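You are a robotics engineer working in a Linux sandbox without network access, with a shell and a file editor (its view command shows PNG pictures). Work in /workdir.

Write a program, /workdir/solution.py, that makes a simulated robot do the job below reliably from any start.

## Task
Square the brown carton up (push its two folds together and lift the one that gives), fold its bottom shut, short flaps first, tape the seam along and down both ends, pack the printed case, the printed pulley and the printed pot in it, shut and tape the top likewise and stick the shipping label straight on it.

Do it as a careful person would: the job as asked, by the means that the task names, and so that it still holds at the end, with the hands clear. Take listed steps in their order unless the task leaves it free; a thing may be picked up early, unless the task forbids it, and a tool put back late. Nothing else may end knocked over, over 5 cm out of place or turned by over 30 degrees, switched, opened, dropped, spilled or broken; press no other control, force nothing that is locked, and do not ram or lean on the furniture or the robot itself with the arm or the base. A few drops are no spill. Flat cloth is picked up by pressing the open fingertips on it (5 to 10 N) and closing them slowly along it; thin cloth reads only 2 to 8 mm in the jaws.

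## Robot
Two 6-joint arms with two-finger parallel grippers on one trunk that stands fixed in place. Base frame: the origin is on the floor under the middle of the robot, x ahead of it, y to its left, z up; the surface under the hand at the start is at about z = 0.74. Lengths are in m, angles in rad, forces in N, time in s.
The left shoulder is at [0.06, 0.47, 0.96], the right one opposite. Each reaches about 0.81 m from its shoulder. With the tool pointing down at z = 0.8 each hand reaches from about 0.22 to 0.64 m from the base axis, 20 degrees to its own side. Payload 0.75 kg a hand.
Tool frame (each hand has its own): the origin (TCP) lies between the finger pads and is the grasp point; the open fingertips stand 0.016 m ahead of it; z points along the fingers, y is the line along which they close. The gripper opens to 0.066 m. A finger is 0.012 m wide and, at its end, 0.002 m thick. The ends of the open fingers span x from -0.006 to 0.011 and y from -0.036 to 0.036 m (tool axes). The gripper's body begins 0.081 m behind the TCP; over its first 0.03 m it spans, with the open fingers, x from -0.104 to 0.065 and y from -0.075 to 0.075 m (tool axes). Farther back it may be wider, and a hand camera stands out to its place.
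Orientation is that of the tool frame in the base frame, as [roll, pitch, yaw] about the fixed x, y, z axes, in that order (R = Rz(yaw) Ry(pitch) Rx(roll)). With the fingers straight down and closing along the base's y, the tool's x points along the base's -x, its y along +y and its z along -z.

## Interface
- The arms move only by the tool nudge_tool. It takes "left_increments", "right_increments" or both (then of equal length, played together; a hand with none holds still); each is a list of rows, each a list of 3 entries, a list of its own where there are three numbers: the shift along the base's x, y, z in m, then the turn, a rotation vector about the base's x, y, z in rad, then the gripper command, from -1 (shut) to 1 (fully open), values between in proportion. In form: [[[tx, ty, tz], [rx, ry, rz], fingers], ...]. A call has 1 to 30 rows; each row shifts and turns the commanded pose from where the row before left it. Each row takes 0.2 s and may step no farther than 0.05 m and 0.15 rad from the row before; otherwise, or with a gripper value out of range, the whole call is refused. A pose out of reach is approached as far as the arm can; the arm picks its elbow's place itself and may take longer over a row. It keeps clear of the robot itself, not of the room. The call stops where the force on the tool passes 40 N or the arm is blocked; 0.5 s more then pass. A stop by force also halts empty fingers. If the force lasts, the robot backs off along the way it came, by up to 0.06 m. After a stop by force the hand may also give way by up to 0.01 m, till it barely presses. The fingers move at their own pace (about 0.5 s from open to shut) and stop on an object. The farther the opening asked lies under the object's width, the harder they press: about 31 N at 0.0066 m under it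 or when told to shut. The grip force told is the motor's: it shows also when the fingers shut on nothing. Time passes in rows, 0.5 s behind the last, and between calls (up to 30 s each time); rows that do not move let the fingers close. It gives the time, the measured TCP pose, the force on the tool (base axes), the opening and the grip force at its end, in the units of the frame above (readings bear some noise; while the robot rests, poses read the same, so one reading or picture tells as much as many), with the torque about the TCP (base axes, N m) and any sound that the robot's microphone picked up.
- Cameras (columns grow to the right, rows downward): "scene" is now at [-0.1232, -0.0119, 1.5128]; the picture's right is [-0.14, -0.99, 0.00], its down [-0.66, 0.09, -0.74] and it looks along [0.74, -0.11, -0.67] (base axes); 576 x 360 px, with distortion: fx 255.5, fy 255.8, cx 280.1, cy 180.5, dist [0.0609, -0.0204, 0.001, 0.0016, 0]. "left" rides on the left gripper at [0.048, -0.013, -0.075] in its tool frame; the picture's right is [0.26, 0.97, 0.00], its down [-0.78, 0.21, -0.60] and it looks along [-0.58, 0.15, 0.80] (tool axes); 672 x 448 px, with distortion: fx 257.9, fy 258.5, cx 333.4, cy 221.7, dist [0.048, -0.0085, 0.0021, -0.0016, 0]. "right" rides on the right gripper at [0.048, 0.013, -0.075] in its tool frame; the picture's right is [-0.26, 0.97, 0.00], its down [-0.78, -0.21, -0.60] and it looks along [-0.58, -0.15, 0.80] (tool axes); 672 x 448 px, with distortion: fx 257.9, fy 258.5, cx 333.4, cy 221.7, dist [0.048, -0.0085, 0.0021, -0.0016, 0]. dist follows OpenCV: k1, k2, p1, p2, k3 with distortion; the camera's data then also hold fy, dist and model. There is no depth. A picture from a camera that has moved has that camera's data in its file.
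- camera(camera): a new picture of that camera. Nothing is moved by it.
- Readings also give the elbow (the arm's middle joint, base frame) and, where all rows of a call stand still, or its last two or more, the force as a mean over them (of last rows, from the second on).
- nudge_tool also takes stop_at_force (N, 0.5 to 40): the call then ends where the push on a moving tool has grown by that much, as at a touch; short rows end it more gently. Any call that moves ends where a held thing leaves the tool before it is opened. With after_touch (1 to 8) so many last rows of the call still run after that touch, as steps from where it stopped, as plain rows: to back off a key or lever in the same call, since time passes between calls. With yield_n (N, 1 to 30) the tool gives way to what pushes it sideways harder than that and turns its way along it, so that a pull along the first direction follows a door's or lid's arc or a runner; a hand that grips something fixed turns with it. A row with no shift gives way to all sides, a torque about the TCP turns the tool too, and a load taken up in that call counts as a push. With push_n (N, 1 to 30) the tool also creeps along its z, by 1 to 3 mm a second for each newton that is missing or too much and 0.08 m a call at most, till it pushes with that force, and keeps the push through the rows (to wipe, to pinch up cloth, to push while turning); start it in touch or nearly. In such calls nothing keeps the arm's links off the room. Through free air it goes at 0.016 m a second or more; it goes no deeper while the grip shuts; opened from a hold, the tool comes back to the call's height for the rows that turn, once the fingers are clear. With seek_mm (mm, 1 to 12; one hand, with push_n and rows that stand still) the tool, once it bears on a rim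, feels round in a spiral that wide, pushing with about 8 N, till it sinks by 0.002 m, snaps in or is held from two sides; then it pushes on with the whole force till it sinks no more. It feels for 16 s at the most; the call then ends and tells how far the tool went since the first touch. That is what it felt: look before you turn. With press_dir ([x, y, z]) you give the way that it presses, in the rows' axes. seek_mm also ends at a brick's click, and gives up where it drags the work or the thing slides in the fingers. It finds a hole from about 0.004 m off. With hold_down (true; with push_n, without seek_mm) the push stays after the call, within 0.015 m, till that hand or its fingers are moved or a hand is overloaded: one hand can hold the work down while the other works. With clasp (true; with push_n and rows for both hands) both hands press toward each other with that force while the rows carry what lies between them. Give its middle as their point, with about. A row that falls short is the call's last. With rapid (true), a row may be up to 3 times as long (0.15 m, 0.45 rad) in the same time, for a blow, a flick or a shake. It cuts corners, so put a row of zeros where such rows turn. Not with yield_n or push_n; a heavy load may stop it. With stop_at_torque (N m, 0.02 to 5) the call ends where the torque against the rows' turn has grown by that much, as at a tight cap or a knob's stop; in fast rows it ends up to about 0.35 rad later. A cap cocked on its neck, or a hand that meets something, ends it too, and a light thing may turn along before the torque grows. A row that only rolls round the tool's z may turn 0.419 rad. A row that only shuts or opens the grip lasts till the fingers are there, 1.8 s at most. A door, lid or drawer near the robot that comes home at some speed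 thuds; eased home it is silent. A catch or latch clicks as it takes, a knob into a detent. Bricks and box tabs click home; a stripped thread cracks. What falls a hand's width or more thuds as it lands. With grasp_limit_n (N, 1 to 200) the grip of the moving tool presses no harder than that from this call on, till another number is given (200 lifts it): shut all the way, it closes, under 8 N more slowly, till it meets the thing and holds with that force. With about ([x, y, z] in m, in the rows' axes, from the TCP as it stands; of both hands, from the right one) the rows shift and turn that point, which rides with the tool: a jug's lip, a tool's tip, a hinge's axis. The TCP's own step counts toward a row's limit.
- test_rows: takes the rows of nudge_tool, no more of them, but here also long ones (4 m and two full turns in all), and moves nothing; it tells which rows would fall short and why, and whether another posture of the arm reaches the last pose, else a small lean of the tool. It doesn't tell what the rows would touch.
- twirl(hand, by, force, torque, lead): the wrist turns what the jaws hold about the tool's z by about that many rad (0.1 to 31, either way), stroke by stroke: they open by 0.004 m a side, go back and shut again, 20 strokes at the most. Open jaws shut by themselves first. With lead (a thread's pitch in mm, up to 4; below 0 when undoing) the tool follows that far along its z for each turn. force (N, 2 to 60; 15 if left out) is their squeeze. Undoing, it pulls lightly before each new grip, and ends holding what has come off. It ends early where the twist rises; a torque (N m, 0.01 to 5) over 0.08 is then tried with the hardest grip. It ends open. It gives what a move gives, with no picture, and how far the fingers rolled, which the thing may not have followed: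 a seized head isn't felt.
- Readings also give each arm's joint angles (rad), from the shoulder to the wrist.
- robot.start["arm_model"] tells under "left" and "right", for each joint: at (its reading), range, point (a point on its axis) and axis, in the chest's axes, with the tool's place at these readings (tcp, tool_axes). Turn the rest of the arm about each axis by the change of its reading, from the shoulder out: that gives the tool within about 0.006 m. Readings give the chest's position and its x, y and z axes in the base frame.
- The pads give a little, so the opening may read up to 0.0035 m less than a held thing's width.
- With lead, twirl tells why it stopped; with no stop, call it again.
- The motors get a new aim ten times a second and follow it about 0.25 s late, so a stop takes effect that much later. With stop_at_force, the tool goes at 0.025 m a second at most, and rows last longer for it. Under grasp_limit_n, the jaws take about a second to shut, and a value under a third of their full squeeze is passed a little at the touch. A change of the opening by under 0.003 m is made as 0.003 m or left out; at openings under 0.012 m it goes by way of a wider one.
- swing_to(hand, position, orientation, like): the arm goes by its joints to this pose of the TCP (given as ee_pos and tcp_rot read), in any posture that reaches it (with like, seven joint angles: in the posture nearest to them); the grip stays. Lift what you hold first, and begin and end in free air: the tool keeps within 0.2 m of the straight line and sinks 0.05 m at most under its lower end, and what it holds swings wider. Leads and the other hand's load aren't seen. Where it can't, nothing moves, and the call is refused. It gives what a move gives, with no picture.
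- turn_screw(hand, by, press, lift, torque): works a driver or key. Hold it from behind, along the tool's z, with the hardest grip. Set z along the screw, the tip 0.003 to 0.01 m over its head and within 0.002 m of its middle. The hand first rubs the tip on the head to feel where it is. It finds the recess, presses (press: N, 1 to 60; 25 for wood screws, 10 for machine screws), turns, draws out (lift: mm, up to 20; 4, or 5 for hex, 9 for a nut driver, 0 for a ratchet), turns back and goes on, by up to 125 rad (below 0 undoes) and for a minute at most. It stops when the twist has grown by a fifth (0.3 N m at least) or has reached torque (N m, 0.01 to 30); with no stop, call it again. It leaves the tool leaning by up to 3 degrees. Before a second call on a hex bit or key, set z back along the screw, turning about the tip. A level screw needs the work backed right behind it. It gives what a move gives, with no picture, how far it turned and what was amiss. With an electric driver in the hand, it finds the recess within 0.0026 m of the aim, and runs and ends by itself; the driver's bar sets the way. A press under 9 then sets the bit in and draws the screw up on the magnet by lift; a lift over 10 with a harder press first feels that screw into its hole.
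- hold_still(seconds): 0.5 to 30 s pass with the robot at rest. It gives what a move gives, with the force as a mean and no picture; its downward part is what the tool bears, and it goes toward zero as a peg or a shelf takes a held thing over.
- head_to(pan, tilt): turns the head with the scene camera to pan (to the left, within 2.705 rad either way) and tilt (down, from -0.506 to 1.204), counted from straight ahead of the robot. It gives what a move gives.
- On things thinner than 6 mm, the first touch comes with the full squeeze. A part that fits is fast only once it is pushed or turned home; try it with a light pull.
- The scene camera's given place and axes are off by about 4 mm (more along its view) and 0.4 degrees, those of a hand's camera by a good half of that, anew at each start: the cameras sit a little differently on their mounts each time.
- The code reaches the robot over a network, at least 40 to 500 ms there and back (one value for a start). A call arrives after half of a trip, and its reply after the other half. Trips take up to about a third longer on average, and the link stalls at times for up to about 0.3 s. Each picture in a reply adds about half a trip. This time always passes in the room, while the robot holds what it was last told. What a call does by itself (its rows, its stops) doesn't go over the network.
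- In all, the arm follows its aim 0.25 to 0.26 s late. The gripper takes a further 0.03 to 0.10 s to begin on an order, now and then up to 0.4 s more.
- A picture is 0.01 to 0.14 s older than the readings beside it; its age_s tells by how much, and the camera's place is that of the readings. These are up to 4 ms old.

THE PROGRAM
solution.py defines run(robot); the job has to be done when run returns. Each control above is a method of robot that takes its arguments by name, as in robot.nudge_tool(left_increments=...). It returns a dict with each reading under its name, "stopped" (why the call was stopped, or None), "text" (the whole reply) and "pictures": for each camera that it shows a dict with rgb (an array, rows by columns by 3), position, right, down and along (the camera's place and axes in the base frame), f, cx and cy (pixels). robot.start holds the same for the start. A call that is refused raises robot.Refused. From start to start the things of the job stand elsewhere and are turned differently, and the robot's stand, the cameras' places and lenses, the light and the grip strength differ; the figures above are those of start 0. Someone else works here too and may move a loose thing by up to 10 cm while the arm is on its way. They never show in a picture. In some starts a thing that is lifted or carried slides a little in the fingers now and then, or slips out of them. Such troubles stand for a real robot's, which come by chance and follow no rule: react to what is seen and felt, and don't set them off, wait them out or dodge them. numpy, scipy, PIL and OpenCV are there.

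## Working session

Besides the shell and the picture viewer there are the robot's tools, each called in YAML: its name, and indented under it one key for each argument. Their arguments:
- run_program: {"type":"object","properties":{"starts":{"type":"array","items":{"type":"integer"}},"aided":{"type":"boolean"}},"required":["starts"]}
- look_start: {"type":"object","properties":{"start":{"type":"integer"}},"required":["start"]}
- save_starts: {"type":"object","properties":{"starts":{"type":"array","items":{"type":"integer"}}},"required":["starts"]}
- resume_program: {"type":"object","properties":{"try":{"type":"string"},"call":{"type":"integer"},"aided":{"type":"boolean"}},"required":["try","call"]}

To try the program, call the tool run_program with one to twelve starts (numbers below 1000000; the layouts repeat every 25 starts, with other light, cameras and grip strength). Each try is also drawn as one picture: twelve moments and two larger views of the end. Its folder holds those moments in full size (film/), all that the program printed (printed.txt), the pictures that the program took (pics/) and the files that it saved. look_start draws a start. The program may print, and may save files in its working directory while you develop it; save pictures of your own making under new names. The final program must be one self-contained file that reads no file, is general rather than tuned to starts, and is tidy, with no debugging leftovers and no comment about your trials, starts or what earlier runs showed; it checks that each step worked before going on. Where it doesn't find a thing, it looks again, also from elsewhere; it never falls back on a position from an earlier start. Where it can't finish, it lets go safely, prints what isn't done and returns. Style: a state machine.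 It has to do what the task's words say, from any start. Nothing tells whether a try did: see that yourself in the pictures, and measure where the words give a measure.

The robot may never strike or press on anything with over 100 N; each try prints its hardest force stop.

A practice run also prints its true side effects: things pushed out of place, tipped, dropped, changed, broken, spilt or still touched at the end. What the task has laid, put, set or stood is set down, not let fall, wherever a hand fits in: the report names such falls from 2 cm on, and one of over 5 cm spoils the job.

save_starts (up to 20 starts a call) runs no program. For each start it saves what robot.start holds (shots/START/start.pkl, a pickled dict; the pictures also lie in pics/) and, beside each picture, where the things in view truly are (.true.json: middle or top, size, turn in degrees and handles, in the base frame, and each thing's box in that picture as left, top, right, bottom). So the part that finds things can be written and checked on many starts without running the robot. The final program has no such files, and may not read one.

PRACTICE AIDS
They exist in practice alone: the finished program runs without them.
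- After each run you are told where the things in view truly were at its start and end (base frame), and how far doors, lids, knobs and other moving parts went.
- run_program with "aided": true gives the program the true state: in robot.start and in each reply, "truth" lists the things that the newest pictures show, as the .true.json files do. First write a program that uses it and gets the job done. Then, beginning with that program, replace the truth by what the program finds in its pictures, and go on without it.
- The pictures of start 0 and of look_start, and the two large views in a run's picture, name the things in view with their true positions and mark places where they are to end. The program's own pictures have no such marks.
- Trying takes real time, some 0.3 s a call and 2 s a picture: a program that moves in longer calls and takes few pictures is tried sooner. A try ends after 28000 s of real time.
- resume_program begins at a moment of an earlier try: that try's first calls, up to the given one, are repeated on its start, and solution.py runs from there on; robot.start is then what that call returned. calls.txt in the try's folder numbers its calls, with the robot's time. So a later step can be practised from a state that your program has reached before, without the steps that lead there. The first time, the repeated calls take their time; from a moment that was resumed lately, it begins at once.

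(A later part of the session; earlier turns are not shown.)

```bash
cd /workdir; cat src/g_paths.py
```

```text
# ---------------------------------------------------------------- paths of the hands

def side(hand):
    return 1 if hand == "left" else -1


def from_shoulder(hand, point):
    return unit((point - vec(0.06, 0.47 * side(hand), 0)) * LEVEL)


def looking(place, target, roll):
    """Tool pose that puts the hand's camera at a place, with a point in the free part of its picture."""
    R = axes(target - place, -heading(roll)) @ about_y(rad(16))
    return place - R @ vec(0.048, 0, -0.075), R


def surveying(hand, place, target, roll):
    mirror = vec(1, side(hand), 1)
    return looking(mirror * place, mirror * (*target, TABLE), roll * side(hand))


def drag_paths(stops, height=0.0):
    """Shut fingertips on the flat or the sealed carton, as it goes through these places."""
    paths = {}
    for h in HANDS:
        points = [(c.lid - 0.003 * Z if c.up else c.foot + 0.012 * Z) - 0.09 * side(h) * c.u + height * Z
                  for c in stops]
        paths[h] = [tip_at(p, tilted(from_shoulder(h, p), np.clip(250 * (norm(
            (p - vec(0.06, 0.47 * side(h), 0)) * LEVEL) - 0.47), 12, 45))) for p in points]
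    return paths


def opened(carton, slide, shear=90):
    """The lying carton at a stage of its opening. It slides to the right, which makes room on its left."""
    along = [slide * np.interp(s, (20, 80), (0, 1)) + 0.075 * np.cos(rad(s)) for s in (carton.shear, shear)]
    return carton.but(place=carton.centre + (along[1] - along[0]) * carton.u, shear=shear)


def fold_poses(carton, slide, shear, gap=0.0, lift=0.0):
    """Open fingers at the two folds of the opening carton, so far off them and over them.

    The flat carton gives only if it is pushed at the height of its creases. Later the right fingers'
    sides bear on their fold from above, so that they can go on alone once the walls stand upright.
    """
    u, a = carton.u, rad(shear)
    left_fold = opened(carton, slide, shear).foot - (0.11 + 0.075 * np.cos(a)) * u
    right_fold = left_fold + (0.22 + 0.15 * np.cos(a) + 0.002 * np.sin(a)) * u + (0.0027 + 0.153 * np.sin(a)) * Z
    lean = np.interp(shear, (45, 85), (20, 44))
    depth = np.interp(shear, (25, 45, 85), (0, 0.008, 0.014))
    return {"left": tip_at(left_fold - gap * u + (lift + 0.01 * np.sin(rad(lean))) * Z,
                           tilted(u, lean), vec(-0.001, 0, 0.016)),
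            "right": tip_at(right_fold + gap * u + lift * Z, tilted(-u, np.interp(shear, (20, 45, 85), (24, 5, -12))),
                            vec(-0.001 - 0.21 * depth, 0, 0.016 - depth))}


def stand_frames(tube, goal):
    """Middle and axes of the carton while it is lifted and turned bottom up."""
    frames = []
    for angle, height in ((0, 0.0785), (16, 0.135), (35, 0.18), (60, 0.18), (92, 0.16), (92, 0.12)):
        f = np.clip((angle - 16) / 74, 0, 1)
        frames.append((tube.foot + (goal.foot - tube.foot) * f + height * Z,
                       about_z(wrap(goal.yaw - tube.yaw) * f) @ turn(tube.u, -rad(angle)) @ tube.R))
    return frames


def stand_path(tube, goal):
    """The left hand takes the upper bottom flap of the lying carton, and stands the carton up by it."""
    a = rad(50)
    held = axes(vec(np.sin(a), np.cos(a), 0), vec(np.cos(a), -np.sin(a), 0))
    grasp = vec(0.075 * np.cos(rad(tube.shear)), -0.098, 0.075 * np.sin(rad(tube.shear)) + 0.002)
    path = [tip_at(middle + R @ grasp, R @ held, vec(0.004, 0, 0.008)) for middle, R in stand_frames(tube, goal)]
    path[0] = tip_at(tube.centre + tube.R @ grasp, path[1][1], vec(0.004, 0, 0.008))
    back = -0.075 * tube.R @ held[:, 2]
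    return [shifted(path[0], back + 0.08 * Z), shifted(path[0], back + 0.012 * Z)] + path


def short_flap_paths(carton):
    """The inner fingertip of each open hand bends a short flap in, until the hand straddles flap and wall."""
    hinge, paths = carton.centre + Carton.SHORT_HINGE * Z, {h: [] for h in HANDS}
    for h, (inward, height) in itertools.product(HANDS, (
            (-0.035, 0.1), (-0.025, 0.062), (0, 0.06), (0.026, 0.048), (0.04, 0.025), (0.042, 0), (0.035, -0.03))):
        out, late = -side(h) * carton.u, np.interp(inward, (-0.025, 0.026), (0, 1))
        lean = -0.21 * out + 0.1 * carton.n if h == "left" else -0.21 * late * out + (0.45 - 0.21 * late) * carton.n
        R = axes(lean - Z, carton.n)
        inner = vec(0.004, -0.034 * np.sign(R[:, 1] @ out), 0.016)
        paths[h].append(tip_at(hinge + (0.11 - inward) * out + height * Z, R, inner))
    return paths


def over_lid(carton, way, lean, *places):
    """Poses with the fingertips at places along the lid, across it and over it.

    The tool leans toward a direction that is counted from the carton's length.
    """
    R = tilted(heading(carton.yaw + rad(way)), lean)
    return [tip_at(carton.lid + np.array(place) @ np.array([carton.u, carton.n, Z]), R) for place in places]


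def long_flap_paths(carton):
    """The right hand backs the carton up while the left folds the far flap; then the right folds the near
    one, and the left takes over both with open fingers."""
    return [("right", over_lid(carton, 90, 38, (-0.02, -0.12, 0.11), (-0.02, -0.12, 0.026), (-0.02, -0.083, 0.026))),
            ("left", over_lid(carton, -18, 40, (-0.04, 0.125, 0.12), (-0.04, 0.125, 0.056), (-0.04, 0.048, 0.054),
                              (-0.04, 0.02, 0.042), (-0.04, 0.012, 0.026), (-0.04, 0.024, 0))),
            ("right", over_lid(carton, 90, 38, (-0.02, -0.115, 0.026), (0, -0.115, 0.06), (0, -0.058, 0.058),
                               (0, -0.032, 0.044), (0, -0.023, 0.026), (0, -0.03, 0),
                               (0, -0.03, 0.04), (0, -0.12, 0.1))),
            ("left", over_lid(carton, -18, 40, (-0.04, 0.038, 0.076))
             + over_lid(carton, 0, 35, (-0.09, 0.004, 0.076), (-0.09, 0.002, 0)))]


class Hold:
    """How the tape gun sits in the right hand: its nose sinks as it is lifted."""
    GRASP = vec(-0.061, -0.016, -0.003)
    WEIGHT, GIVE = 4.5, 0.13                        # N, and rad for each N m about the roll's axis

    def __init__(self, pivot=37, roller=None):
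        self.pivot = pivot
        self.R = about_y(-rad(pivot)) * (1, -1, -1)
        self.middle = self.R @ (0.025 * X - self.GRASP)
        self.roller = self.R @ (ROLLER - self.GRASP) if roller is None else roller

    def pose(self, carton, place, lean, steer=0.0, force=np.zeros(3)):
        """The roller at a place on the carton's track, the handle leaning ahead.

        The pads give, so the hand turns farther than the gun when the roller presses.
        """
        G = about_z(-steer) @ axes(-carton.n, -Z * np.cos(rad(lean)) + carton.u * np.sin(rad(lean)))
        p, R = tip_at(carton.lid + carton.track @ place, G @ self.R.T, self.roller)
        torque = np.cross(R @ self.roller, force) + np.cross(R @ self.middle, self.WEIGHT * Z)
        return p, turn(carton.n, self.GIVE * torque @ carton.n) @ R


def gun_path(gun, roll=0, pivot=35):
    """From over the lying gun down to its handle, and up again while its nose stays on the table.

    The wrist is near one end of its roll; `roll` tells which, if that is settled.
    """
    middle, yaw = gun
    grasp = middle + about_z(yaw) @ Hold.GRASP
    askew = wrap(yaw - bearing(from_shoulder("right", grasp)))
    roll = np.copysign(1, roll or askew)
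    way = heading(yaw - askew + roll * max(roll * askew, rad(11)))
    R = axes(-Z, way)
    path = [(grasp + height * Z, R) for height in (0.13, 0.045, 0)]
    for angle in (pivot / 3, pivot * 2 / 3, *np.linspace(pivot, 70, 4)):
        a = rad(angle)
        path.append((grasp + (0.214 * np.sin(a) + 0.026 * (np.cos(a) - 1)) * Z,
                     turn(np.cross(Z, way), rad(max(0, angle - pivot))) @ R))
    return path + [shifted(path[-1], 0.04 * Z)]


def swung(first, last, way):
    """From one pose to another by a turn round the vertical, to the left (1) or to the right (-1).

    It rises first and travels late.
    """
    angle = way * (way * (bearing(last[1][:, 1]) - bearing(first[1][:, 1])) % (2 * np.pi))
    return [(first[0] + (last[0] - first[0]) * (f * f, f * f, min(1, 1.5 * f)),
             about_z(angle * f) @ between(first, (last[0], about_z(-angle) @ last[1]), f)[1])
            for f in np.linspace(0, 1, 16)]


def clasping(middle, A, lean, gap=0.0):
    """Open fingertips of both hands on the long walls of the carton, whose axes are A.

    The tips hold only while they stand nearly square on the card.
    """
    poses = {}
    for h, roll in zip(HANDS, (163, 25)):
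        out, line = side(h) * Y, about_y(rad(roll)) @ X
        z = np.cross(out, line) * np.sin(rad(lean)) - out * np.cos(rad(lean))
        poses[h] = tip_at(middle + A @ ((Carton.WIDTH / 2 + Carton.BOARD + gap) * out - 0.02 * Z),
                          A @ axes(z, np.cross(line, z)))
    return poses


def turning_frames(start, goal):
    """Middle and axes of the carton, and the hands' lean, while it is turned over in the air."""
    high = vec(0.385, -0.01, 0.98)
    stages = ([(start.centre + height * Z, start.yaw, 0, -12) for height in (0, 0.06)]
              + [(high, rad(-15), 45 * k, 4 * k - 8) for k in range(5)]
              + [(goal.centre + height * Z, goal.yaw, 180, 12) for height in (0.08, 0.015, -0.002)])
    return [(middle, about_z(yaw) @ about_y(-rad(angle)), lean) for middle, yaw, angle, lean in stages]


def turning_paths(start, goal):
    frames = turning_frames(start, goal)
    (a, A, first), (b, B, last) = frames[0], frames[-1]
    poses = ([clasping(a + 0.1 * Z, A, first - 20, 0.025), clasping(a, A, first, 0.015)]
             + [clasping(*frame) for frame in frames]
             + [clasping(b + 0.005 * Z, B, last, 0.015), clasping(b + 0.13 * Z, B, last + 25, 0.03)])
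    return {h: [pose[h] for pose in poses] for h in HANDS}


def holding(name, foot, way, lean, sign):
    """The left hand on a part whose foot is at a point. The pot is taken by its wall, to this side of it."""
    return tip_at(foot + (PART_SIZES[name][2] - 0.012) * Z, tilted(way, lean),
                  vec(0.004, 0.023 * sign * (name == "pot"), 0.006))


def picking_path(name, foot, way, lean, sign):
    return [holding(name, foot + height * Z - back * way, way, lean, sign)
            for height, back in ((0.19, 0.03), (0.09, 0.02), (0.04, 0.005), (0, 0))]


OPENING = {"case": 1, "pulley": 1, "pot": -0.05}
GRASPED = {"case": (0.045, 0.056), "pulley": (0.044, 0.055), "pot": (0.002, 0.012)}
# Places along and across the carton, near its middle, where the short flaps do not sweep.
SLOTS = {"case": (0, 0.03), "pulley": (-0.028, -0.035), "pot": (0.028, -0.035)}


def packing_path(carton, name, sign):
    """The gripper is too broad to go in upright: it leans, and sets the part down by the wall it points at."""
    along, across = SLOTS[name] * vec(1, sign)
    path = []
    for f, height, roll in ((0.2, 0.21, 16), (0.6, 0.17, 10), (1, 0.11, 0), (1, 0.017, 0)):
        p, R = holding(name, carton.foot + f * (along * carton.u + across * carton.n) + height * Z,
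                       np.sign(across) * carton.n, 25, sign)
        path.append((p, turn(carton.n, -rad(roll)) @ R))
    return path


def towing_paths(stops):
    """The left hand pinches the left short flap of the standing carton, as that goes through these places."""
    return {"left": [tip_at(c.centre - 0.112 * c.u + (Carton.SHORT_HINGE + Carton.FLAP - 0.022) * Z,
                            tilted(c.up * c.rise, 10 if c.up > 0 else 24)) for c in stops]}


def beside_path(carton):
    """The left hand makes way for the tape gun, and holds the lid down next to the seam."""
    return (over_lid(carton, 0, 35, (-0.095, 0.002, 0.03), (-0.115, 0.05, 0.07), (-0.09, 0.12, 0.07))
            + over_lid(carton, -50, 50, (-0.01, 0.09, 0.04), (-0.01, 0.055, 0.025), (-0.01, 0.055, 0)))


def pinching(label, grasp, pitch, ahead=0.0, back=0.0, height=0.0):
    """The right hand on the near end of a label that lies at (middle, bearing); or so far from there.

    grasp tells how many degrees askew the hand points, and to which side its camera stands.
    """
    (middle, yaw), (askew, roll) = label, grasp
    way, a = heading(yaw), rad(pitch)
    R = turn(way * np.sin(a) + Z * np.cos(a), rad(askew)) @ axes(way * np.cos(a) - Z * np.sin(a), roll * np.cross(Z, way))
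    return tip_at(middle + (0.017 - LABEL_SIZE[0] / 2 + ahead) * way - back * R[:, 2] + height * Z, R)


LABEL_PLACE = vec(-0.008, -0.03, 0)       # on the right half of the lid, along the seam


def label_place(carton):
    return carton.lid + about_z(carton.yaw) @ LABEL_PLACE, carton.yaw


def peeling_path(label, grasp, pitch):
    return [pinching(label, grasp, pitch, *stage) for stage in (
        (0, 0.05, 0.12), (0, 0.05), (), (-0.03, 0, 0.02), (-0.05, 0, 0.07), (-0.05, 0, 0.17))]


def laying_path(place, grasp):
    """The hanging end lands first, and stays where it is while the hand sinks. Then the fingers draw out."""
    return [pinching(place, grasp, *stage) for stage in (
        (20, 0.012, 0, 0.13), (-3, 0, 0, 0.11), (18, 0.014, 0, 0.065), (18, 0.014, 0, 0.05), (22, 0.005, 0, 0.03),
        (27, 0.001, 0, 0.014), (27, 0, 0.035, 0.008), (27, 0, 0.05, 0.12))]


def smoothing_path(carton):
    """The left fingertips come down on the label's far end, and stroke it down to and fro."""
    return over_lid(carton, -45, 52, *(LABEL_PLACE + np.array([
        (0, 0.14, 0.1), (0.03, 0, 0.04), (0.03, 0, 0), (0.03, 0.014, 0), (-0.036, 0.014, 0), (-0.036, -0.014, 0),
        (0.036, -0.014, 0), (0.036, -0.014, 0.03), (0, 0.14, 0.1)])))


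END = Carton.LENGTH / 2 + Carton.BOARD
# The roller's way: its place on the track, and the lean of the gun.
TAPE_WAY = (((-0.15, 0, 0.035), 6), ((-0.15, 0, -0.045), -2), ((-0.125, 0, 0.02), -2), ((0.035, 0, 0.012), 8),
            ((0.08, 0, 0.012), 47), ((0.13, 0, 0.012), 47), ((0.15, 0, -0.05), 47), ((0.15, 0, 0.05), 28))


# ---------------------------------------------------------------- plans
# A plan gives the points of the room that a piece of work takes up, and its (hand, path) pairs.

def shape(*cartons):
    return np.vstack([carton.edges(0.04)[0] for carton in cartons])


def opening(carton, slide):
    shears = [carton.shear] + [s for s in (20, 45, 65, 85, 110, 135) if s > carton.shear]
    stages = [(carton.shear, 0.025, 0.09), (carton.shear, 0.025)] + [(s,) for s in shears]
    poses = [fold_poses(carton, slide, *stage) for stage in stages]
    tube = opened(carton, slide)
    return (shape(*(opened(carton, slide, shear) for shear in shears)),
            [("left", [pose["left"] for pose in poses[:-2]]), ("right", [pose["right"] for pose in poses]),
             ("left", stand_path(tube, tube)[:4])])


def closing(carton, _):
    roller = carton.lid + np.array([(a, b, -0.068) for a in (-0.16, 0.14, 0.17) for b in (-0.035, 0.035)]) @ (
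        np.array([carton.u, carton.n, Z]))
    moves = [("right", [Hold(40).pose(carton, *stage) for stage in TAPE_WAY]), ("left", beside_path(carton))]
    moves += list(short_flap_paths(carton).items()) + long_flap_paths(carton)
    return np.vstack([shape(carton), roller]), moves + (clasp(carton, _)[1] if carton.up < 0 else [])


def clasp(carton, _):
    paths = turning_paths(carton, carton)
    return shape(carton), [(h, paths[h][:4] if carton.up < 0 else paths[h][-5:]) for h in HANDS]


def packing(carton, sign):
    return shape(carton), [("left", packing_path(carton, name, sign)) for name in SLOTS]


def labelling(carton, grasp):
    return shape(carton), [("right", laying_path(label_place(carton), grasp)), ("left", smoothing_path(carton))]
```

```bash
cd /workdir; cat src/a_base.py src/b_arm.py
```

```text
"""Squares up a flat carton, tapes its bottom, packs three parts, tapes its top and labels it."""
import itertools

import cv2
import numpy as np
from scipy import ndimage, optimize
from scipy.spatial.transform import Rotation

X, Y, Z = np.eye(3)
LEVEL = np.array([1.0, 1.0, 0.0])
HANDS = ("left", "right")
TABLE = 0.74
TIP = np.array([0.004, 0.0, 0.016])     # middle of the fingertips' ends, tool frame
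rad, deg, norm = np.radians, np.degrees, np.linalg.norm


class Failed(Exception):
    """A step did not have the result it should have."""


# ---------------------------------------------------------------- geometry

def vec(*values):
    return np.array(values, float)


def unit(v):
    return np.asarray(v, float) / norm(v)


def heading(angle):
    return vec(np.cos(angle), np.sin(angle), 0)


def bearing(v):
    return float(np.arctan2(v[1], v[0]))


def wrap(angle, period=2 * np.pi):
    return (angle + period / 2) % period - period / 2


def spin(rotvec):
    return cv2.Rodrigues(np.asarray(rotvec, float))[0]


def turn(axis, angle):
    return spin(unit(axis) * angle)


def rotvec(R):
    return Rotation.from_matrix(R).as_rotvec()


def axes(z, x):
    """Rotation with this z axis, and its x axis as near to x as can be."""
    z = unit(z)
    x = unit(x - z * (x @ z))
    return np.column_stack([x, np.cross(z, x), z])


def tilted(way, degrees):
    """Tool leaning from straight down toward a level direction, camera underneath."""
    a = rad(degrees)
    return axes(way * np.sin(a) - Z * np.cos(a), -way * np.cos(a) - Z * np.sin(a))


def tip_at(point, R, tip=TIP):
    """Tool pose that puts a point of the tool at a point of the room."""
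    return point - R @ tip, R


def shifted(pose, by):
    return pose[0] + by, pose[1]


def between(a, b, f):
    return a[0] + (b[0] - a[0]) * f, spin(rotvec(b[1] @ a[1].T) * f) @ a[1]


def about_y(a):
    c, s = np.cos(a), np.sin(a)
    return np.array([[c, 0, s], [0, 1, 0], [-s, 0, c]])


def about_z(a):
    c, s = np.cos(a), np.sin(a)
    return np.array([[c, -s, 0], [s, c, 0], [0, 0, 1]])


# ---------------------------------------------------------------- arms

class Arm:
    """Kinematics of one arm, and the allowance that its soft, sticky joints need.

    Joint angles are counted about +z, +y, +y, +z, +y, +z of the upright arm.
    """
    JOINTS = [0, 1, 3, 4, 5, 6]
    FRICTION = vec(0.0033, 0.017, 0.008, 0.0038, 0.0055, 0.004)     # rad that a joint trails
    SAG = vec(0, 0.045, 0.015, 0.05, 0.02, 0)                       # rad for each metre of lever
    GIVE = vec(0.008, 0.004, 0.0045, 0.024, 0.014, 0.06)            # rad for each N m

    def __init__(self, name, model, chest):
        self.name = name
        mirror = np.sign(model["axis"][0][2])
        self.signs = vec(mirror, 1, 1, mirror, 1, mirror)
        self.limits = np.sort(np.array(model["range"])[self.JOINTS] * self.signs[:, None])
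        points = np.array(model["point"])[self.JOINTS] + chest
        self.shoulder = points[1]
        upper = points[2] - points[1]
        self.upper = norm(upper)
        self.crook = np.arctan2(norm(upper[:2]), upper[2]) - model["at"][1]
        self.fore = norm(points[4] - points[2])
        self.hand = norm(np.array(model["tcp"]) + chest - points[4])
        self.goal = self.q = self.sent = None       # wanted joints, reached joints, commanded pose
        self.way = np.zeros(6)                      # last direction of each joint
        self.trim = np.zeros(6)
        self.offset = np.zeros(6)                   # true joints less read joints
        self.mount = np.zeros(6)                    # shift and turn of the hand's camera
        self.load = 0.0, TIP                        # weight carried, and its place in the tool's axes
        self.push, self.point = np.zeros(3), TIP    # force to bring to bear, and where
        self.grip = 1.0
        self.astray = False                         # whether a stop has left the commanded pose in doubt

    def chain(self, q):
        """Tool pose, and the 6 x 6 Jacobian about the TCP."""
        base = about_z(q[0])
        elbow = self.shoulder + base @ about_y(q[1] + self.crook)[:, 2] * self.upper
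        fore = base @ about_y(q[1] + q[2])
        wrist = elbow + fore[:, 2] * self.fore
        rolled = fore @ about_z(q[3])
        R = rolled @ about_y(q[4]) @ about_z(q[5])
        p = wrist + R[:, 2] * self.hand
        lines = np.array([Z, base[:, 1], base[:, 1], fore[:, 2], rolled[:, 1], R[:, 2]])
        points = np.array([self.shoulder, self.shoulder, elbow, wrist, wrist, wrist])
        return (p, R), np.vstack([np.cross(lines, p - points).T, lines.T])

    def pose(self, q=None):
        return self.chain(self.goal if q is None else q)[0]

    def solve(self, pose, bend):
        """Joints for a pose, or an array of them, with the wrist bent to this side; or as near as they get."""
        p, R = pose
        x, y, z = np.moveaxis(p - R[..., 2] * self.hand - self.shoulder, -1, 0)
        cos = np.clip((x * x + y * y + z * z - self.upper ** 2 - self.fore ** 2) / (2 * self.upper * self.fore), -1, 0.96)
        elbow, pan = np.arccos(cos), np.arctan2(y, x)
        lift = np.arctan2(np.hypot(x, y), z) - np.arctan2(self.fore * np.sin(elbow), self.upper + self.fore * cos)
        c0, s0, c, s = (f(a)[..., None] for a in (pan, lift + elbow) for f in (np.cos, np.sin))
        ahead, aside = c0 * R[..., 0, :] + s0 * R[..., 1, :], c0 * R[..., 1, :] - s0 * R[..., 0, :]
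        under, along = c * ahead - s * R[..., 2, :], s * ahead + c * R[..., 2, :]
        return np.stack([pan, lift - self.crook, elbow + self.crook,
                         np.arctan2(bend * aside[..., 2], bend * under[..., 2]),
                         bend * np.arccos(np.clip(along[..., 2], -1, 1)),
                         np.arctan2(bend * along[..., 1], -bend * along[..., 0])], -1)

    def resting(self, bend=1):
        """Joints that hold the hand high up and out of the head's view."""
        q = self.solve((vec(0.33, 0.45 * np.sign(self.shoulder[1]), 1.16), tilted(X, 25)), 1)
        return q if bend > 0 else q + (0, 0.3, 0.6, 0, -1.85, 0)

    def follow(self, poses):
        """Joints along a dense path that begins where the arm is, and their margin."""
        poses = tuple(map(np.array, zip(*poses)))
        path = np.unwrap(np.vstack([self.goal, self.solve(poses, np.sign(self.goal[4]))]), axis=0)[1:]
        return path, self.margin(path, poses)

    def margin(self, path, poses):
        """Least distance of joints from their limits and from a straight wrist (rad), and from full stretch (dm)."""
        p, R = poses
        spare = self.upper + self.fore - 0.007 - norm(p - R[..., 2] * self.hand - self.shoulder, axis=-1)
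        return np.minimum(np.minimum(path - self.limits[:, 0], self.limits[:, 1] - path).min(-1),
                          np.minimum(10 * spare, np.abs(path[..., 4]) - 0.1)).min(0)

    def margins(self, poses, shifts=np.zeros((1, 3))):
        """The margins along a path for the two bends of the wrist, for each shift of the path."""
        p, R = map(np.array, zip(*densify(poses, 0.05, 0.2)))
        poses = p[:, None] + shifts, R[:, None]
        return np.array([self.margin(np.unwrap(self.solve(poses, bend), axis=0), poses) for bend in (1, -1)])

    def lose_track(self):
        """The robot has put the commanded pose about where the arm is."""
        self.sent, self.way, self.astray = self.pose(self.q - self.offset), np.zeros(6), True

    def camera(self, view, offset, mount):
        """Where the hand's camera was for a picture, given the errors of the joints and its mount."""
        (p0, R0), (p, R) = self.pose(view.joints), self.pose(view.joints + offset)
        return (p + R @ (R0.T @ (view.given[0] - p0) + mount[:3]),
                R @ spin(mount[3:]) @ R0.T @ view.given[1])

    def command(self, q, last):
        """The pose to command so that the arm, coming from `last`, gets to q."""
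        self.way = np.clip(self.way + (q - last) / 0.003, -1, 1)
        (_, R), J = self.chain(q)
        torque = sum(np.r_[force, np.cross(R @ point, force)] @ J
                     for force, point in ((self.load[0] * Z, self.load[1]), (self.push, self.point)))
        q = q + self.FRICTION * self.way + self.SAG * J[2] + self.GIVE * torque + self.trim
        return self.pose(np.clip(q - self.offset, self.limits[:, 0] + 0.005, self.limits[:, 1] - 0.005))


def densify(poses, step=0.03, angle=0.12):
    dense = [poses[0]]
    for a, b in zip(poses, poses[1:]):
        n = int(max(norm(b[0] - a[0]) / step, norm(rotvec(b[1] @ a[1].T)) / angle)) + 1
        dense += [between(a, b, (i + 1) / n) for i in range(n)]
    return dense


class Body:
    """Moves the two arms and keeps the newest readings."""

    def __init__(self, robot):
        self.robot = robot
        chest = np.array(robot.start["chest position"], float)
        self.arms = {h: Arm(h, robot.start["arm_model"][h], chest) for h in HANDS}
        self.heard = []
        self.gains = {}                             # colour balance of each camera
        self.head = None                            # corrected pose of the head's camera
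        self.take(robot.start)
        for arm in self.arms.values():
            arm.goal, arm.sent = arm.q, arm.pose(arm.q)

    def take(self, reply):
        self.reply = {k: v for k, v in reply.items() if k != "pictures"}
        for h, arm in self.arms.items():
            arm.q = np.array(reply[h + "_joint angles"])[Arm.JOINTS] * arm.signs + arm.offset
        for line in reply["text"].splitlines():
            if line.startswith("heard:"):
                self.heard += [word.strip() for word in line[6:].split(",")]

    def where(self, hand):
        return self.arms[hand].pose(self.arms[hand].q)

    def goal(self, hand):
        return self.arms[hand].pose()

    def lag(self, hand):
        """How far the fingertips stand off the place they were sent to."""
        (p, R), (p0, R0) = self.where(hand), self.goal(hand)
        return p + R @ TIP - p0 - R0 @ TIP

    def width(self, hand):
        return self.reply[hand + "_gripper_width"]

    def squeeze(self, hand):
        return self.reply[hand + "_grasp_force"]

    def force(self, hand):
        return np.array(self.reply[hand + "_ft_force"])

    def play(self, paths, grip=None, push=None, again=2, **options):
        """Runs joint paths, one row each 0.2 s. A shorter path waits at its end.

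        Meanwhile the hands' pushes change evenly to those given.
        """
        for h, value in (grip or {}).items():
            self.arms[h].grip = value
            paths.setdefault(h, [self.arms[h].goal])
        for h in push or {}:
            paths.setdefault(h, [self.arms[h].goal] * 4)
        count = max(len(path) for path in paths.values())
        paths = {h: np.array(path)[np.minimum(np.arange(count), len(path) - 1)] for h, path in paths.items()}
        rows = {h: [] for h in paths}
        for i in range(count):
            steps = {}
            for h, path in paths.items():
                arm = self.arms[h]
                arm.push = arm.push + ((push or {}).get(h, arm.push) - arm.push) / (count - i)
                aim = arm.command(path[i], arm.goal)
                steps[h] = aim[0] - arm.sent[0], rotvec(aim[1] @ arm.sent[1].T)
                arm.goal, arm.sent = path[i], aim
            n = int(max(max(norm(d) / 0.049, norm(a) / 0.148) for d, a in steps.values())) + 1
            for h, (d, a) in steps.items():
                rows[h] += [[(d / n).tolist(), (a / n).tolist(), float(self.arms[h].grip)]] * n
        short = set()
        for i in range(0, len(rows[h]), 30):
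            self.take(self.robot.nudge_tool(**{h + "_increments": r[i:i + 30] for h, r in rows.items()}, **options))
            if self.reply["stopped"]:
                return self.resume(paths, again)
            short |= {h for h in paths if h + " hand out of reach" in self.reply["text"]}
        for h in short:
            self.arms[h].lose_track()
            if norm(self.lag(h)) > 0.04:
                raise Failed("the %s arm falls short of its path" % h)

    def resume(self, paths, again):
        """After a stop. In a stretched arm mere friction can read as a large force; such an arm goes on slowly."""
        arms, why = self.arms, self.reply["stopped"]
        done = sum(norm(path - arms[h].q, axis=1) for h, path in paths.items()).argmin()
        rest = {h: [arm.q, *(paths[h][done:] if h in paths else [arm.goal])] for h, arm in arms.items()}
        push = {h: arm.push for h, arm in arms.items()}
        for arm in arms.values():
            arm.lose_track()
            arm.goal, arm.push = arm.q, np.zeros(3)
        if not again or not any(h + " hand" in why and "force" in why and arm.q[2] < 1.25 for h, arm in arms.items()):
            raise Failed("an arm was stopped: " + why)
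        self.play({h: np.vstack([np.linspace(a, b, 4)[1:] for a, b in zip(path, path[1:])])
                   for h, path in rest.items()}, push=push, again=again - 1)

    def move(self, left=None, right=None, step=0.03, angle=0.11, grip=None, push=None):
        """Straight lines through poses; the hands reach their nth poses together."""
        ways = {h: [w] if isinstance(w, tuple) else list(w)
                for h, w in zip(HANDS, (left, right)) if w is not None}
        last = {h: self.goal(h) for h in ways}
        dense = {h: [] for h in ways}
        for k in range(max(map(len, ways.values()), default=0)):
            aim = {h: w[min(k, len(w) - 1)] for h, w in ways.items()}
            n = int(max(max(norm(aim[h][0] - last[h][0]) / step,
                            norm(rotvec(aim[h][1] @ last[h][1].T)) / angle) for h in ways)) + 1
            for h in ways:
                dense[h] += [between(last[h], aim[h], (i + 1) / n) for i in range(n)]
            last = aim
        paths = {}
        for h in ways:
            paths[h], margin = self.arms[h].follow(dense[h])
            if margin < -0.2:
                raise Failed("the %s arm cannot follow its path" % h)
        self.play(paths, grip, push)

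    def shift(self, hand, by, **options):
        self.move(**{hand: shifted(self.goal(hand), by)}, **options)

    def grip(self, squeeze=200, **values):
        self.play({}, values, grasp_limit_n=squeeze)

    def press(self, **forces):
        self.play({}, push=forces)

    def settle(self, *hands, tolerance=0.002):
        """In free air: learns what the arms still lack, and makes it up."""
        for attempt in range(3):
            off = [h for h in hands if norm(self.lag(h)) > tolerance]
            if not off:
                return
            for h in off:
                arm = self.arms[h]
                error = arm.goal - arm.q
                wrong = np.abs(error) > 0.002
                # a joint that merely ran on at the end of a quick move tells nothing
                arm.trim = np.clip(arm.trim + 0.8 * error * wrong * ((error * arm.way > 0) | (attempt > 0)),
                                   -0.08, 0.08)
                arm.way = np.where(wrong, np.sign(error), arm.way)
            self.play({h: [self.arms[h].goal] for h in off})

    def touch(self, *hands, way=-Z, step=0.0025, most=0.025):
        """Steps on until the hands bear on something."""
        free = {h: self.lag(h) @ way for h in hands}
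        for _ in range(int(most / step)):
            before = {h: self.lag(h) @ way for h in free}
            self.move(**{h: shifted(self.goal(h), step * way) for h in free})
            now = {h: self.lag(h) @ way for h in free}
            free = {h: max(free[h], now[h]) for h in free
                    if (before[h] - now[h] < 0.6 * step or min(free[h], 0) - now[h] < 0.003)
                    and -self.force(h) @ way < 17}
            if not free:
                return
        raise Failed("nothing was felt where something should be")

    def swing(self, hand, q):
        """By the robot's own planner: the only way to bend the wrist to its other side, or to set the command."""
        arm = self.arms[hand]
        p, R = arm.pose(q - arm.offset)
        way = np.sign(q - arm.q)
        self.take(self.robot.swing_to(
            hand=hand, position=p.tolist(), orientation=Rotation.from_matrix(R).as_euler("xyz").tolist(),
            like=np.insert(q * arm.signs, 2, 0).tolist()))
        arm.goal, arm.sent, arm.way, arm.astray = q, (p, R), way, False
        if np.abs(arm.q - q).max() > 0.3:
            raise Failed("the %s arm did not reach its posture" % hand)

    def posture(self, hand, poses):
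        """The joints at the first pose from which the whole path can be followed best."""
        arm = self.arms[hand]
        margin, bend = max(zip(arm.margins(poses)[:, 0], (1, -1)),
                           key=lambda m: min(m[0], 0.2) + 0.1 * (m[1] * arm.goal[4] > 0 and m[0] > 0))
        if margin < -0.15:
            raise Failed("the %s arm cannot reach there" % hand)
        return arm.solve(poses[0], bend)

    def route(self, hand, q):
        """Joint path to q: the fingertips go straight while the wrist joints turn evenly."""
        arm = self.arms[hand]
        q0, p0, p1 = arm.goal, arm.pose()[0], arm.pose(q)[0]
        n = int(max(np.abs(q - q0)[3:].sum() / 0.2, np.abs(q - q0).max() / 0.11, norm(p1 - p0) / 0.04)) + 2
        path = []
        for f in np.arange(1, n + 1) / n:
            now = q0 + (q - q0) * f
            for _ in range(4):
                (p, _), J = arm.chain(now)
                J = J[:3, :3]
                now[:3] += J.T @ np.linalg.solve(J @ J.T + 1e-3 * np.eye(3), p0 + (p1 - p0) * f - p)
                now[2] = max(now[2], min(q0[2], q[2], 0.7))
            path.append(now)
        return path

    def go(self, grip=None, **targets):
        """Through free air to joint postures, or to the beginning of paths."""
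        paths = {}
        for h, target in targets.items():
            q = target if isinstance(target, np.ndarray) else self.posture(
                h, [target] if isinstance(target, tuple) else target)
            arm = self.arms[h]
            if q[4] * arm.goal[4] < 0:
                self.play({h: self.route(h, arm.resting(arm.goal[4]))})
                self.swing(h, arm.resting(q[4]))
            paths[h] = self.route(h, q)
        self.play(paths, grip)
        for h in targets:
            if self.arms[h].astray:
                self.swing(h, self.arms[h].goal)

    def rest(self, *hands):
        for h in hands or HANDS:
            self.arms[h].trim = np.zeros(6)
        self.go(**{h: self.arms[h].resting() for h in hands or HANDS})

    def picture(self, camera):
        view = View(self.robot.camera(camera=camera)["pictures"][camera], self.gains.get(camera, 1.0))
        if camera in HANDS:
            arm = self.arms[camera]
            view.joints = arm.q - arm.offset
            view.p, view.R = arm.camera(view, arm.offset, arm.mount)
        elif self.head is not None:
            view.p, view.R = self.head
        return view
```

```bash
cd /workdir; cat src/e_things.py; cat dev/hooks.py; cat dev/build.sh
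```

```text
# ---------------------------------------------------------------- the other things

HUES = {"gun": (0, 7, 125), "pulley": (68, 20, 80), "case": (107, 10, 110), "pot": (131, 12, 90)}
PART_SIZES = {"case": (0.081, 0.053, 0.028), "pulley": (0.052, 0.052, 0.03), "pot": (0.054, 0.054, 0.04)}
PART_GIRTH = {"case": (0.001, 0.027), "pulley": (0.001, 0.019), "pot": (0.012, 0.036)}    # heights of full width
PART_FOOT = TABLE + 0.009
LABEL_SIZE, FEEDER_TOP = (0.114, 0.076), TABLE + 0.075
# The tape gun's axes: x toward its nose, z along its roll.
HUB, HANDLE, ROLLER = vec(0.035, 0.008, 0), vec(-0.094, -0.016, 0), vec(0.141, -0.05, 0)


def coloured(view, name):
    hue, spread, saturation = HUES[name]
    return ((np.abs(wrap(view.hsv[..., 0] - float(hue), 180)) <= spread)
            & (view.hsv[..., 1] > saturation) & (view.hsv[..., 2] > 25))


def patches(view, mask, height, least, most):
    """Patches of a mask over the table whose area (m2) is within bounds, the largest first.

    Each comes as its pixels, laid on the level plane at this height.
    """
    count, labels, stats, _ = cv2.connectedComponentsWithStats(mask.astype(np.uint8))
    found = []
    for k in np.flatnonzero(stats[:, 4] > 15)[1:]:
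        pixels = np.argwhere(labels == k)[:, ::-1]
        points = view.on_plane(pixels, height * Z)
        middle = points.mean(0)
        depth = (middle - view.p) @ view.R[:, 2]
        area = len(pixels) * depth ** 3 / view.focal.prod() / norm(middle - view.p)
        if 0.15 < middle[0] < 0.8 and abs(middle[1]) < 0.68 and least < area < most:
            found.append((area, points))
    return [points for _, points in sorted(found, key=lambda f: -f[0])]


def find_part(view, name, foot=PART_FOOT):
    """Middle of the foot of a part that stands at this height, and the bearing of its longer side; or None."""
    mask = cv2.morphologyEx(coloured(view, name).astype(np.float32), cv2.MORPH_CLOSE, np.ones((3, 3)))
    low, high = foot + vec(*PART_GIRTH[name])
    for blob in patches(view, mask > 0, (low + high) / 2, 0.001, 0.008):
        points = grid(blob.mean(0) * LEVEL, X, Y, (0.13, 0.13), 0.001)
        plan = points[np.minimum(view.sample(points + low * Z, mask), view.sample(points + high * Z, mask)) > 0.5]
        if len(plan) > 600:
            return plan.mean(0) + foot * Z, bearing(np.linalg.eigh(np.cov(plan.T))[1][:, -1])
    return None


def find_gun(view):
    """Middle and bearing of the lying tape gun, from its red hub and handle; or None."""
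    red = patches(view, coloured(view, "gun"), TABLE + 0.056, 0.0015, 0.007)
    for hub, handle in itertools.permutations(red, 2):
        long_hub, long_handle = (np.sqrt(np.linalg.eigvalsh(np.cov(p.T))[-1]) for p in (hub, handle))
        hub, handle = hub.mean(0), view.on_plane(view.project(handle.mean(0)), (TABLE + 0.029) * Z)
        if long_hub < 0.026 < long_handle and abs(norm((hub - handle)[:2]) - norm(HUB - HANDLE)) < 0.015:
            yaw = bearing(hub - handle) - bearing(HUB - HANDLE)
            return vec(*((hub + handle - about_z(yaw) @ (HUB + HANDLE)) / 2)[:2], TABLE + 0.029), yaw
    return None


def find_handle(view, yaw):
    """As find_gun, from a near view of the handle alone and its rough bearing."""
    for points in patches(view, coloured(view, "gun"), TABLE + 0.038, 0.0015, 0.005):
        way = np.linalg.eigh(np.cov(points.T))[1][:, -1]
        way *= np.sign(way @ heading(yaw))
        low, high = np.percentile(points @ way, (1, 99))
        if 0.1 < high - low < 0.15:
            middle = points.mean(0) + ((low + high) / 2 - points.mean(0) @ way) * way
            return vec(*(middle - about_z(bearing(way)) @ HANDLE)[:2], TABLE + 0.029), bearing(way)
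    return None


def whiteness(rgb):
    """1 for white paper, 0 for card, wood and whatever is dark."""
    rgb = rgb.astype(np.float32) + 1
    return np.clip((rgb[..., 2] / rgb[..., 0] - 0.72) / 0.12, 0, 1) * np.clip((rgb[..., 0] - 100) / 40, 0, 1)


def best_oblong(view, image, near, reach, yaws, step, fit, slant=np.eye(3)):
    """Where on a level or slanted plane an image best shows the label: place, bearing and score.

    fit(mean, outside, x, y) gives the scores; mean(cells) is the image's mean over these cells,
    which lie so far outside the label's outline, at x along it and y across it.
    """
    points = grid(near, *slant.T[:2], np.broadcast_to(2 * np.array(reach) + 0.18, 2), step)
    plane = view.sample(points, image.astype(np.float32))
    cells = grid(np.zeros(3), X, Y, ((2 * int(0.09 / step) + 0.5) * step,) * 2, step) + step / 4
    found = []
    for yaw in yaws:
        x, y, _ = np.moveaxis(cells @ about_z(yaw), 2, 0)
        scores = fit(lambda part: cv2.filter2D(plane, -1, part / part.sum(), borderType=cv2.BORDER_CONSTANT),
                     np.maximum(np.abs(x) - LABEL_SIZE[0] / 2, np.abs(y) - LABEL_SIZE[1] / 2), x, y)
        found.append((points.reshape(-1, 3)[scores.argmax()], yaw, float(scores.max())))
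    return max(found, key=lambda f: f[2])


def find_feeder(view):
    """The label on its feeder, by the dark rim round its held end. Its bearing points to that end."""
    def fit(mean, outside, x, y):
        rim = (np.abs(outside - 0.01) < 0.007) & (x > -0.02)
        sides = [mean(rim & side) for side in (y > 0.04, y < -0.04, x > 0.06)]
        return np.min(sides, 0) - mean(outside < -0.002)

    return best_oblong(view, (view.dark & view.raw.any(2)) - whiteness(view.rgb), vec(0.55, 0, FEEDER_TOP),
                       (0.2, 0.45), rad(np.arange(-90, 90, 4)), 0.003, fit)


def find_label(view, near, yaw, reach=0.02, swing=10, droop=0):
    """The white label near a place, by its outline."""
    def fit(mean, outside, x, y):
        return mean(np.abs(outside + 0.002) < 0.002) - mean(np.abs(outside - 0.002) < 0.002)

    return best_oblong(view, whiteness(view.rgb), near, reach,
                       yaw + rad(np.arange(-swing, swing + 0.1, 1)), 0.001, fit,
                       turn(heading(yaw + np.pi / 2), rad(droop)))


def table_limits(view):
    """The x of the table's front edge, and of the white leaflet or wall behind the work."""
    points = grid(vec(0.55, 0, TABLE), X, Y, (0.8, 0.8), 0.004)
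    rgb = view.sample(points).astype(np.float32)
    wood = (rgb[..., 0] > 1.2 * rgb[..., 2]) & (rgb[..., 0] > 130)
    white = ndimage.binary_opening(whiteness(rgb) > 0.5, np.ones((1, 30)))
    xs = points[:, 0, 0]
    return xs[(wood.mean(1) > 0.5).argmax()], xs[((white.any(1) & (xs > 0.6)) | (xs > 0.85)).argmax()]


def amber(rgb):
    """1 for tape, 0 for card and for whatever is pale or dark."""
    red, green, blue = np.moveaxis(rgb.astype(np.float32) + 4, -1, 0)
    return np.clip(((red - blue) / (red + blue) - 0.38) / 0.15, 0, 1) * (green > 0.4 * red) * (red > 40)


def tape_on(view, points, across):
    """For each point, how much more the card looks like tape there than to both sides of it."""
    colour = view.sample(points[:, None] + np.arange(-0.06, 0.0601, 0.004)[:, None] * across).astype(np.float32) + 4
    tint = (colour[..., 0] - colour[..., 2]) / (colour[..., 0] + colour[..., 2])
    return np.median(tint[:, 12:19], 1) - np.median(np.hstack([tint[:, :5], tint[:, -5:]]), 1)


def find_seam(view, carton):
    """The shut carton, put right sideways and in its bearing by the dark line between its flaps."""
    along = np.arange(-0.11, 0.07, 0.003)
    points = carton.lid + along[:, None, None] * carton.u + np.arange(-0.04, 0.0401, 0.0005)[:, None] * carton.n
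    shade = np.log(view.sample(points).astype(np.float32).sum(2) + 20)
    dark = np.clip(np.minimum(np.roll(shade, 6, 1), np.roll(shade, -6, 1)) - shade, 0, 0.4)
    score, aside, slope = max(
        (dark[np.arange(len(along)), np.rint(80 + (aside + slope * along) / 0.0005).astype(int)].mean(), aside, slope)
        for aside in np.arange(-0.02, 0.0201, 0.0005) for slope in np.arange(-0.14, 0.141, 0.005))
    return carton.but(place=carton.centre + aside * carton.n, yaw=carton.yaw + slope), score


def find_roller(view, carton, near, reach):
    """Middle of the roller, seen from ahead, near a place; it may be so much higher or lower.

    Also gives the gun's lean to the left, from the place of the roll over it, and a score.
    """
    step = 0.001
    plane = amber(view.sample(grid(near + 0.06 * Z, Z, carton.n, (0.22, 0.16), step)))
    window = np.r_[np.full(6, -1 / 12), np.full(48, 1 / 48), np.full(6, -1 / 12)][None]
    strip = cv2.filter2D(plane, -1, window, borderType=cv2.BORDER_CONSTANT)
    rows = np.arange(50 - int(reach / step), 51 + int(reach / step))
    scores = np.array([strip[k - 4:k + 25].mean(0) + 0.5 * (strip[k - 10:k - 4].mean(0) - strip[k - 18:k - 12].mean(0))
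                       * (reach > 0) for k in rows])
    k, middle = np.unravel_index(scores.argmax(), scores.shape)
    roll = strip[rows[k] + 80:rows[k] + 130].mean(0).argmax()
    return (near + step * ((rows[k] - 50) * Z + (middle - 80.5) * carton.n), (roll - middle) * step / 0.106,
            scores.max())

# ======== development hooks (not part of the final program)
import pickle, os, time
from PIL import Image
np.set_printoptions(precision=3, suppress=True, linewidth=200)
class Spy:
    def __init__(s, robot, n=0):
        s.r=robot; s.start=robot.start; s.n=n; s.Refused=robot.Refused; s.T={}; s.seen=set(); s.last=robot.start; s.note(robot.start)
    def note(s,r):
        for t in r.get('truth',[]) or []: s.T[t['name'].replace('brown carton ','')]=t
        if r.get('truth') is not None: s.seen={t['name'].replace('brown carton ','') for t in r['truth']}
        if 'left_ee_pos' in r: s.last=r
    def __getattr__(s,name):
        f=getattr(s.r,name)
        def call(**k):
            try: r=f(**k)
            except s.Refused as e: print('  REFUSED',name,e); raise
            s.n+=1; s.note(r)
            for l in r['text'].split('\n'):
                if name!='camera' and l and not l.startswith(('heard: rip','left_','right_','time_s','chest','head pan','left joints','right joints','stopped in','stops so far')): print(f'  #{s.n}>>',l[:200])
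            if name=='camera':
                c=k['camera']; p=r['pictures'][c]; f_=f'{s.n:03d}_{c[0]}'
                Image.fromarray(p['rgb']).save(f_+'.png')
                pickle.dump(dict(pic=p,truth=r.get('truth'),T=s.T,r={k:v for k,v in s.last.items() if k not in('pictures','truth','text','arm_model')}),open(f_+'.pkl','wb'))
            return r
        return call
def true_carton(T,seen=None):
    """centre, R, shear"""
    S={k:v for k,v in T.items() if seen is None or k in seen}
    th=S['left wall']['now'] if 'left wall' in S else 180-S['back wall']['now'] if 'back wall' in S else S['right wall']['now'] if 'right wall' in S else 90
    e=vec(np.cos(rad(th)),0,np.sin(rad(th))); P=[];Q=[];D=[];E=[]; f=-0.075*e
    M={'front':(f,0.0505,-X),'back':(f+0.15*e,0.0505,X),'left':(f+0.075*e-0.11*X,0.0465,e),'right':(f+0.075*e+0.11*X,0.0465,-e)}
    for s_,(p,hv,ax) in M.items():
        for n,sg in (('bottom',-1),('top',1)):
            t=S.get(f'{s_} {n} flap')
            if t: P.append(p+sg*hv*Y); Q.append(t['pivot']); D.append(-sg*ax); E.append(t['axis'])
    if len(P)<2: return None
    for n in ('left wall','back wall'):
        if n in S: D.append(-Y); E.append(S[n]['axis'])
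    P,Q,D,E=map(np.array,(P,Q,D,E))
    R=Rotation.align_vectors(np.vstack([Q-Q.mean(0),0.05*E]),np.vstack([P-P.mean(0),0.05*D]))[0].as_matrix()
    return Q.mean(0)-R@P.mean(0),R,th
def mm(v): return (1e3*np.asarray(v)).round().astype(int)
START=int(os.getcwd().split('start')[-1].split('_')[0]) if 'start' in os.getcwd() else -1
def fmt(x):
    if isinstance(x,(float,np.floating)): return f'{x:.3g}'
    if isinstance(x,np.ndarray): return str(mm(x))
    if isinstance(x,dict) and 'centre' in x: return f"T{mm(x['centre'])}y{x['yaw']:.0f}t{x['tilt']}"
    if isinstance(x,Carton): return f'C{mm(x.centre)[:2]}y{deg(x.yaw):.0f}s{x.shear:.0f}'
    return str(x)
def truth_line(j):
    r=j.body.robot; t=true_carton(r.T,r.seen)
    if not t: return ''
    c,R,th=t; o=f' T:{mm(c)} y{deg(bearing(R[:,0])):.0f} s{th:.0f} u_z{R[2,0]:.2f} v_z{R[2,1]:.2f}'
    for n in ('bottom','top'):
        a=[r.T[k]['now'] if k in r.seen else None for k in [f'{s} {n} flap' for s in('left','right','front','back')]]
        if any(x and abs(x)>4 for x in a): o+=' '+n[0].upper()+'/'.join('?' if x is None else f'{x:.0f}' for x in a)
    return o
def note(j,*what):
    b=j.body; print(f'#{b.robot.n}',*map(fmt,what),truth_line(j) if what[-1] is not None else '')
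Job.note=note
def feel(j,tag,hs=HANDS):
    b=j.body; j.note(tag,*[f'{h[0]}:lag{mm(b.lag(h))} F{b.force(h).round().astype(int)}' for h in hs])
_picture=Body.picture
def picture(b,camera):
    v=_picture(b,camera); f=f'{b.robot.n:03d}_{camera[0]}.pkl'; d=pickle.load(open(f,'rb')); d['pose']=v.p,v.R; d['gains']=b.gains.get(camera,1.0); pickle.dump(d,open(f,'wb')); return v
Body.picture=picture
def checkpoint(j,state):
    r=j.body.robot; j.body.robot=None; pickle.dump((state,r.n,r.T,dump(j)),open(f'ck_{r.n}.pkl','wb')); j.body.robot=r; print(f'== #{r.n} t={r.last["time_s"]:.0f} {state}')
def dump(o):
    if type(o).__name__ in ('Job','Body','Arm','Room','Carton','View','Hold'): return ('obj',type(o).__name__,dump(o.__dict__))
    if isinstance(o,dict): return {k:dump(v) for k,v in o.items() if k not in('truth','arm_model')}
    if isinstance(o,(list,tuple)): return type(o)(dump(v) for v in o)
    return o
def undump(o):
    if isinstance(o,tuple) and len(o)==3 and isinstance(o[0],str) and o[0]=='obj':
        x=object.__new__(globals()[o[1]]); x.__dict__.update(undump(o[2])); return x
    if isinstance(o,dict): return {k:undump(v) for k,v in o.items()}
    if isinstance(o,(list,tuple)): return type(o)(undump(v) for v in o)
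    return o
def begin(robot,resume=None):
    spy=Spy(robot); j=Job(spy); state='survey'
    if resume:
        state,spy.n,T,d=pickle.load(open(f'/workdir/runs/{resume[0]}/ck_{resume[1]}.pkl','rb')); spy.T={**T,**spy.T}
        old=undump(d)
        for h,a in old.body.arms.items():
            for k,v in j.body.arms[h].__dict__.items():
                if k not in a.__dict__ or (k=='load' and not isinstance(a.load,tuple)): setattr(a,k,v)
        if old.carton: old.carton=old.carton.but()
        old.body.robot=spy; j.body.__dict__.update(old.body.__dict__); old.body=j.body; j.__dict__.update(old.__dict__)
    return j,state
def steps(j,state,until=None,limit=3):
    count={}; fails=0
    while state and state!=until:
        count[state]=count.get(state,0)+1
        if count[state]>9 or fails>limit: print('GIVE UP',state); return None
        try: state=getattr(j,state)()
        except (Failed,j.body.robot.Refused) as e:
            print('!! FAILED',j.body.robot.n,state,e); fails+=1; state='recover'
        checkpoint(j,state)
    return state
_take=Body.take
def take(b,reply):
    _take(b,reply)
    with open('log.pkl','ab') as f:
        for h,a in b.arms.items():
            if a.sent is not None and not reply.get('stopped'): pickle.dump((h,a.sent,a.q-a.offset,reply[h+'_ft_force'],reply[h+'_moment'],a.way),f)
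Body.take=take

def true_gun(j):
    G=j.body.robot.T['red tape gun']; c=vec(*G['centre']); d=vec(*G['handles'][0])-c
    gy=-j.body.where('right')[1][:,1]
    R1=Rotation.align_vectors([unit(d),0.01*gy],[unit([-0.094,-0.016,0]),0.01*Y])[0].as_matrix()
    C=[turn(d,a)@R1 for a in rad(np.arange(-20,20,0.5))]
    k=np.argmin([abs(deg(np.arccos(R[2,2]))-G['tilt'])+0.03*abs(i*0.5-20) for i,R in enumerate(C)])
    return c,C[k]
def gshow(j,tag,snap=True):
    b=j.body; r=b.robot
    if snap: b.picture('scene')
    o=f'#{r.n} {tag}'; tc=true_carton(r.T,r.seen); p,R=b.where('right'); K=j.carton
    m=p+R@j.hold.roller-K.lid; g0=b.goal('right'); g=g0[0]+g0[1]@j.hold.roller-K.lid; B=np.array([-K.u,K.n,Z])
    if snap: o+=f' goal{mm(B@g)} read{mm(B@m)}'
    if tc and 'red tape gun' in r.seen:
        c,Rc,th=tc; u=unit(Rc[:,0]*LEVEL); u=u*np.sign(u@K.u); n=np.cross(Z,u); g,G=true_gun(j); x=g+G@ROLLER-c-0.054*Z; gi=G.T@R[:,2]
        o+=f" true{mm([-x@u,x@n,x[2]])} lean{deg(np.arctan2(G[:,0]@u,-G[2,0])):.0f} side{deg(np.arcsin(G[2,2])):.0f} yaw{deg(np.arcsin(G[:,2]@u)):.0f} piv{deg(np.arctan2(gi[0],-gi[2])):.0f}"+(f" C{mm(B@(c-K.centre))[:2]}y{deg(wrap(bearing(u)-K.yaw)):.0f}" if snap else '')
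    print(o,*b.heard); b.heard=[]
def cshow(j,tag):
    b=j.body; r=b.robot; b.picture('scene'); t=true_carton(r.T,r.seen); o=f'#{r.n} {tag} span{j.span():.3f}'
    if t:
        c,R,th=t; o+=f' c{mm(c)} y{deg(bearing(R[:,0])):.0f} uz{R[2,0]:.2f} wz{R[2,2]:.2f} s{th:.0f}'
        for h in HANDS:
            p,S=b.where(h); o+=f' {h[0]}:'+''.join(str(mm(R.T@(p+S@vec(0.004,y,0.016)-c))) for y in (-0.034,0.034))+f'F{(R.T@b.force(h)).round().astype(int)}'
    print(o)
def resync(j,n):
    b=j.body; b.take(b.robot.start); b.robot.n=n
    for a in b.arms.values(): a.goal=a.q; a.push=np.zeros(3); a.way=np.zeros(6); a.sent=a.pose(a.q-a.offset)
def true_roller(j):
    r=j.body.robot; c,Rc,th=true_carton(r.T,r.seen); u=unit(Rc[:,0]*LEVEL); u=u*np.sign(u@j.carton.u); n=np.cross(Z,u); g,G=true_gun(j); x=g+G@ROLLER-c-0.054*Z
    return vec(-x@u,x@n,x[2])
def centre_roller(j,gain=0.6):
    e=true_roller(j)[1]; j.hold.roller=j.hold.roller+gain*e*j.body.goal('right')[1].T@j.carton.n
import builtins, traceback
def print(*a):
    s=' '.join(map(str,a))
    with open('log.txt','a') as f: f.write(s+'\n')
    if s.startswith(('!!','GIVE','Not done','END')): builtins.print(s[:160])
def full(robot,resume=None,until=None,limit=4,prep=None):
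    j,st=begin(robot,resume)
    if prep: st=prep(j) or st
    try: print('END',steps(j,st,until,limit))
    except Exception: print('!! CRASH',traceback.format_exc()[-150:]); print(' ',traceback.format_exc())
#!/bin/bash
cd /workdir; cat src/*.py dev/hooks.py "$@" > solution.py; python3 -m py_compile solution.py
```

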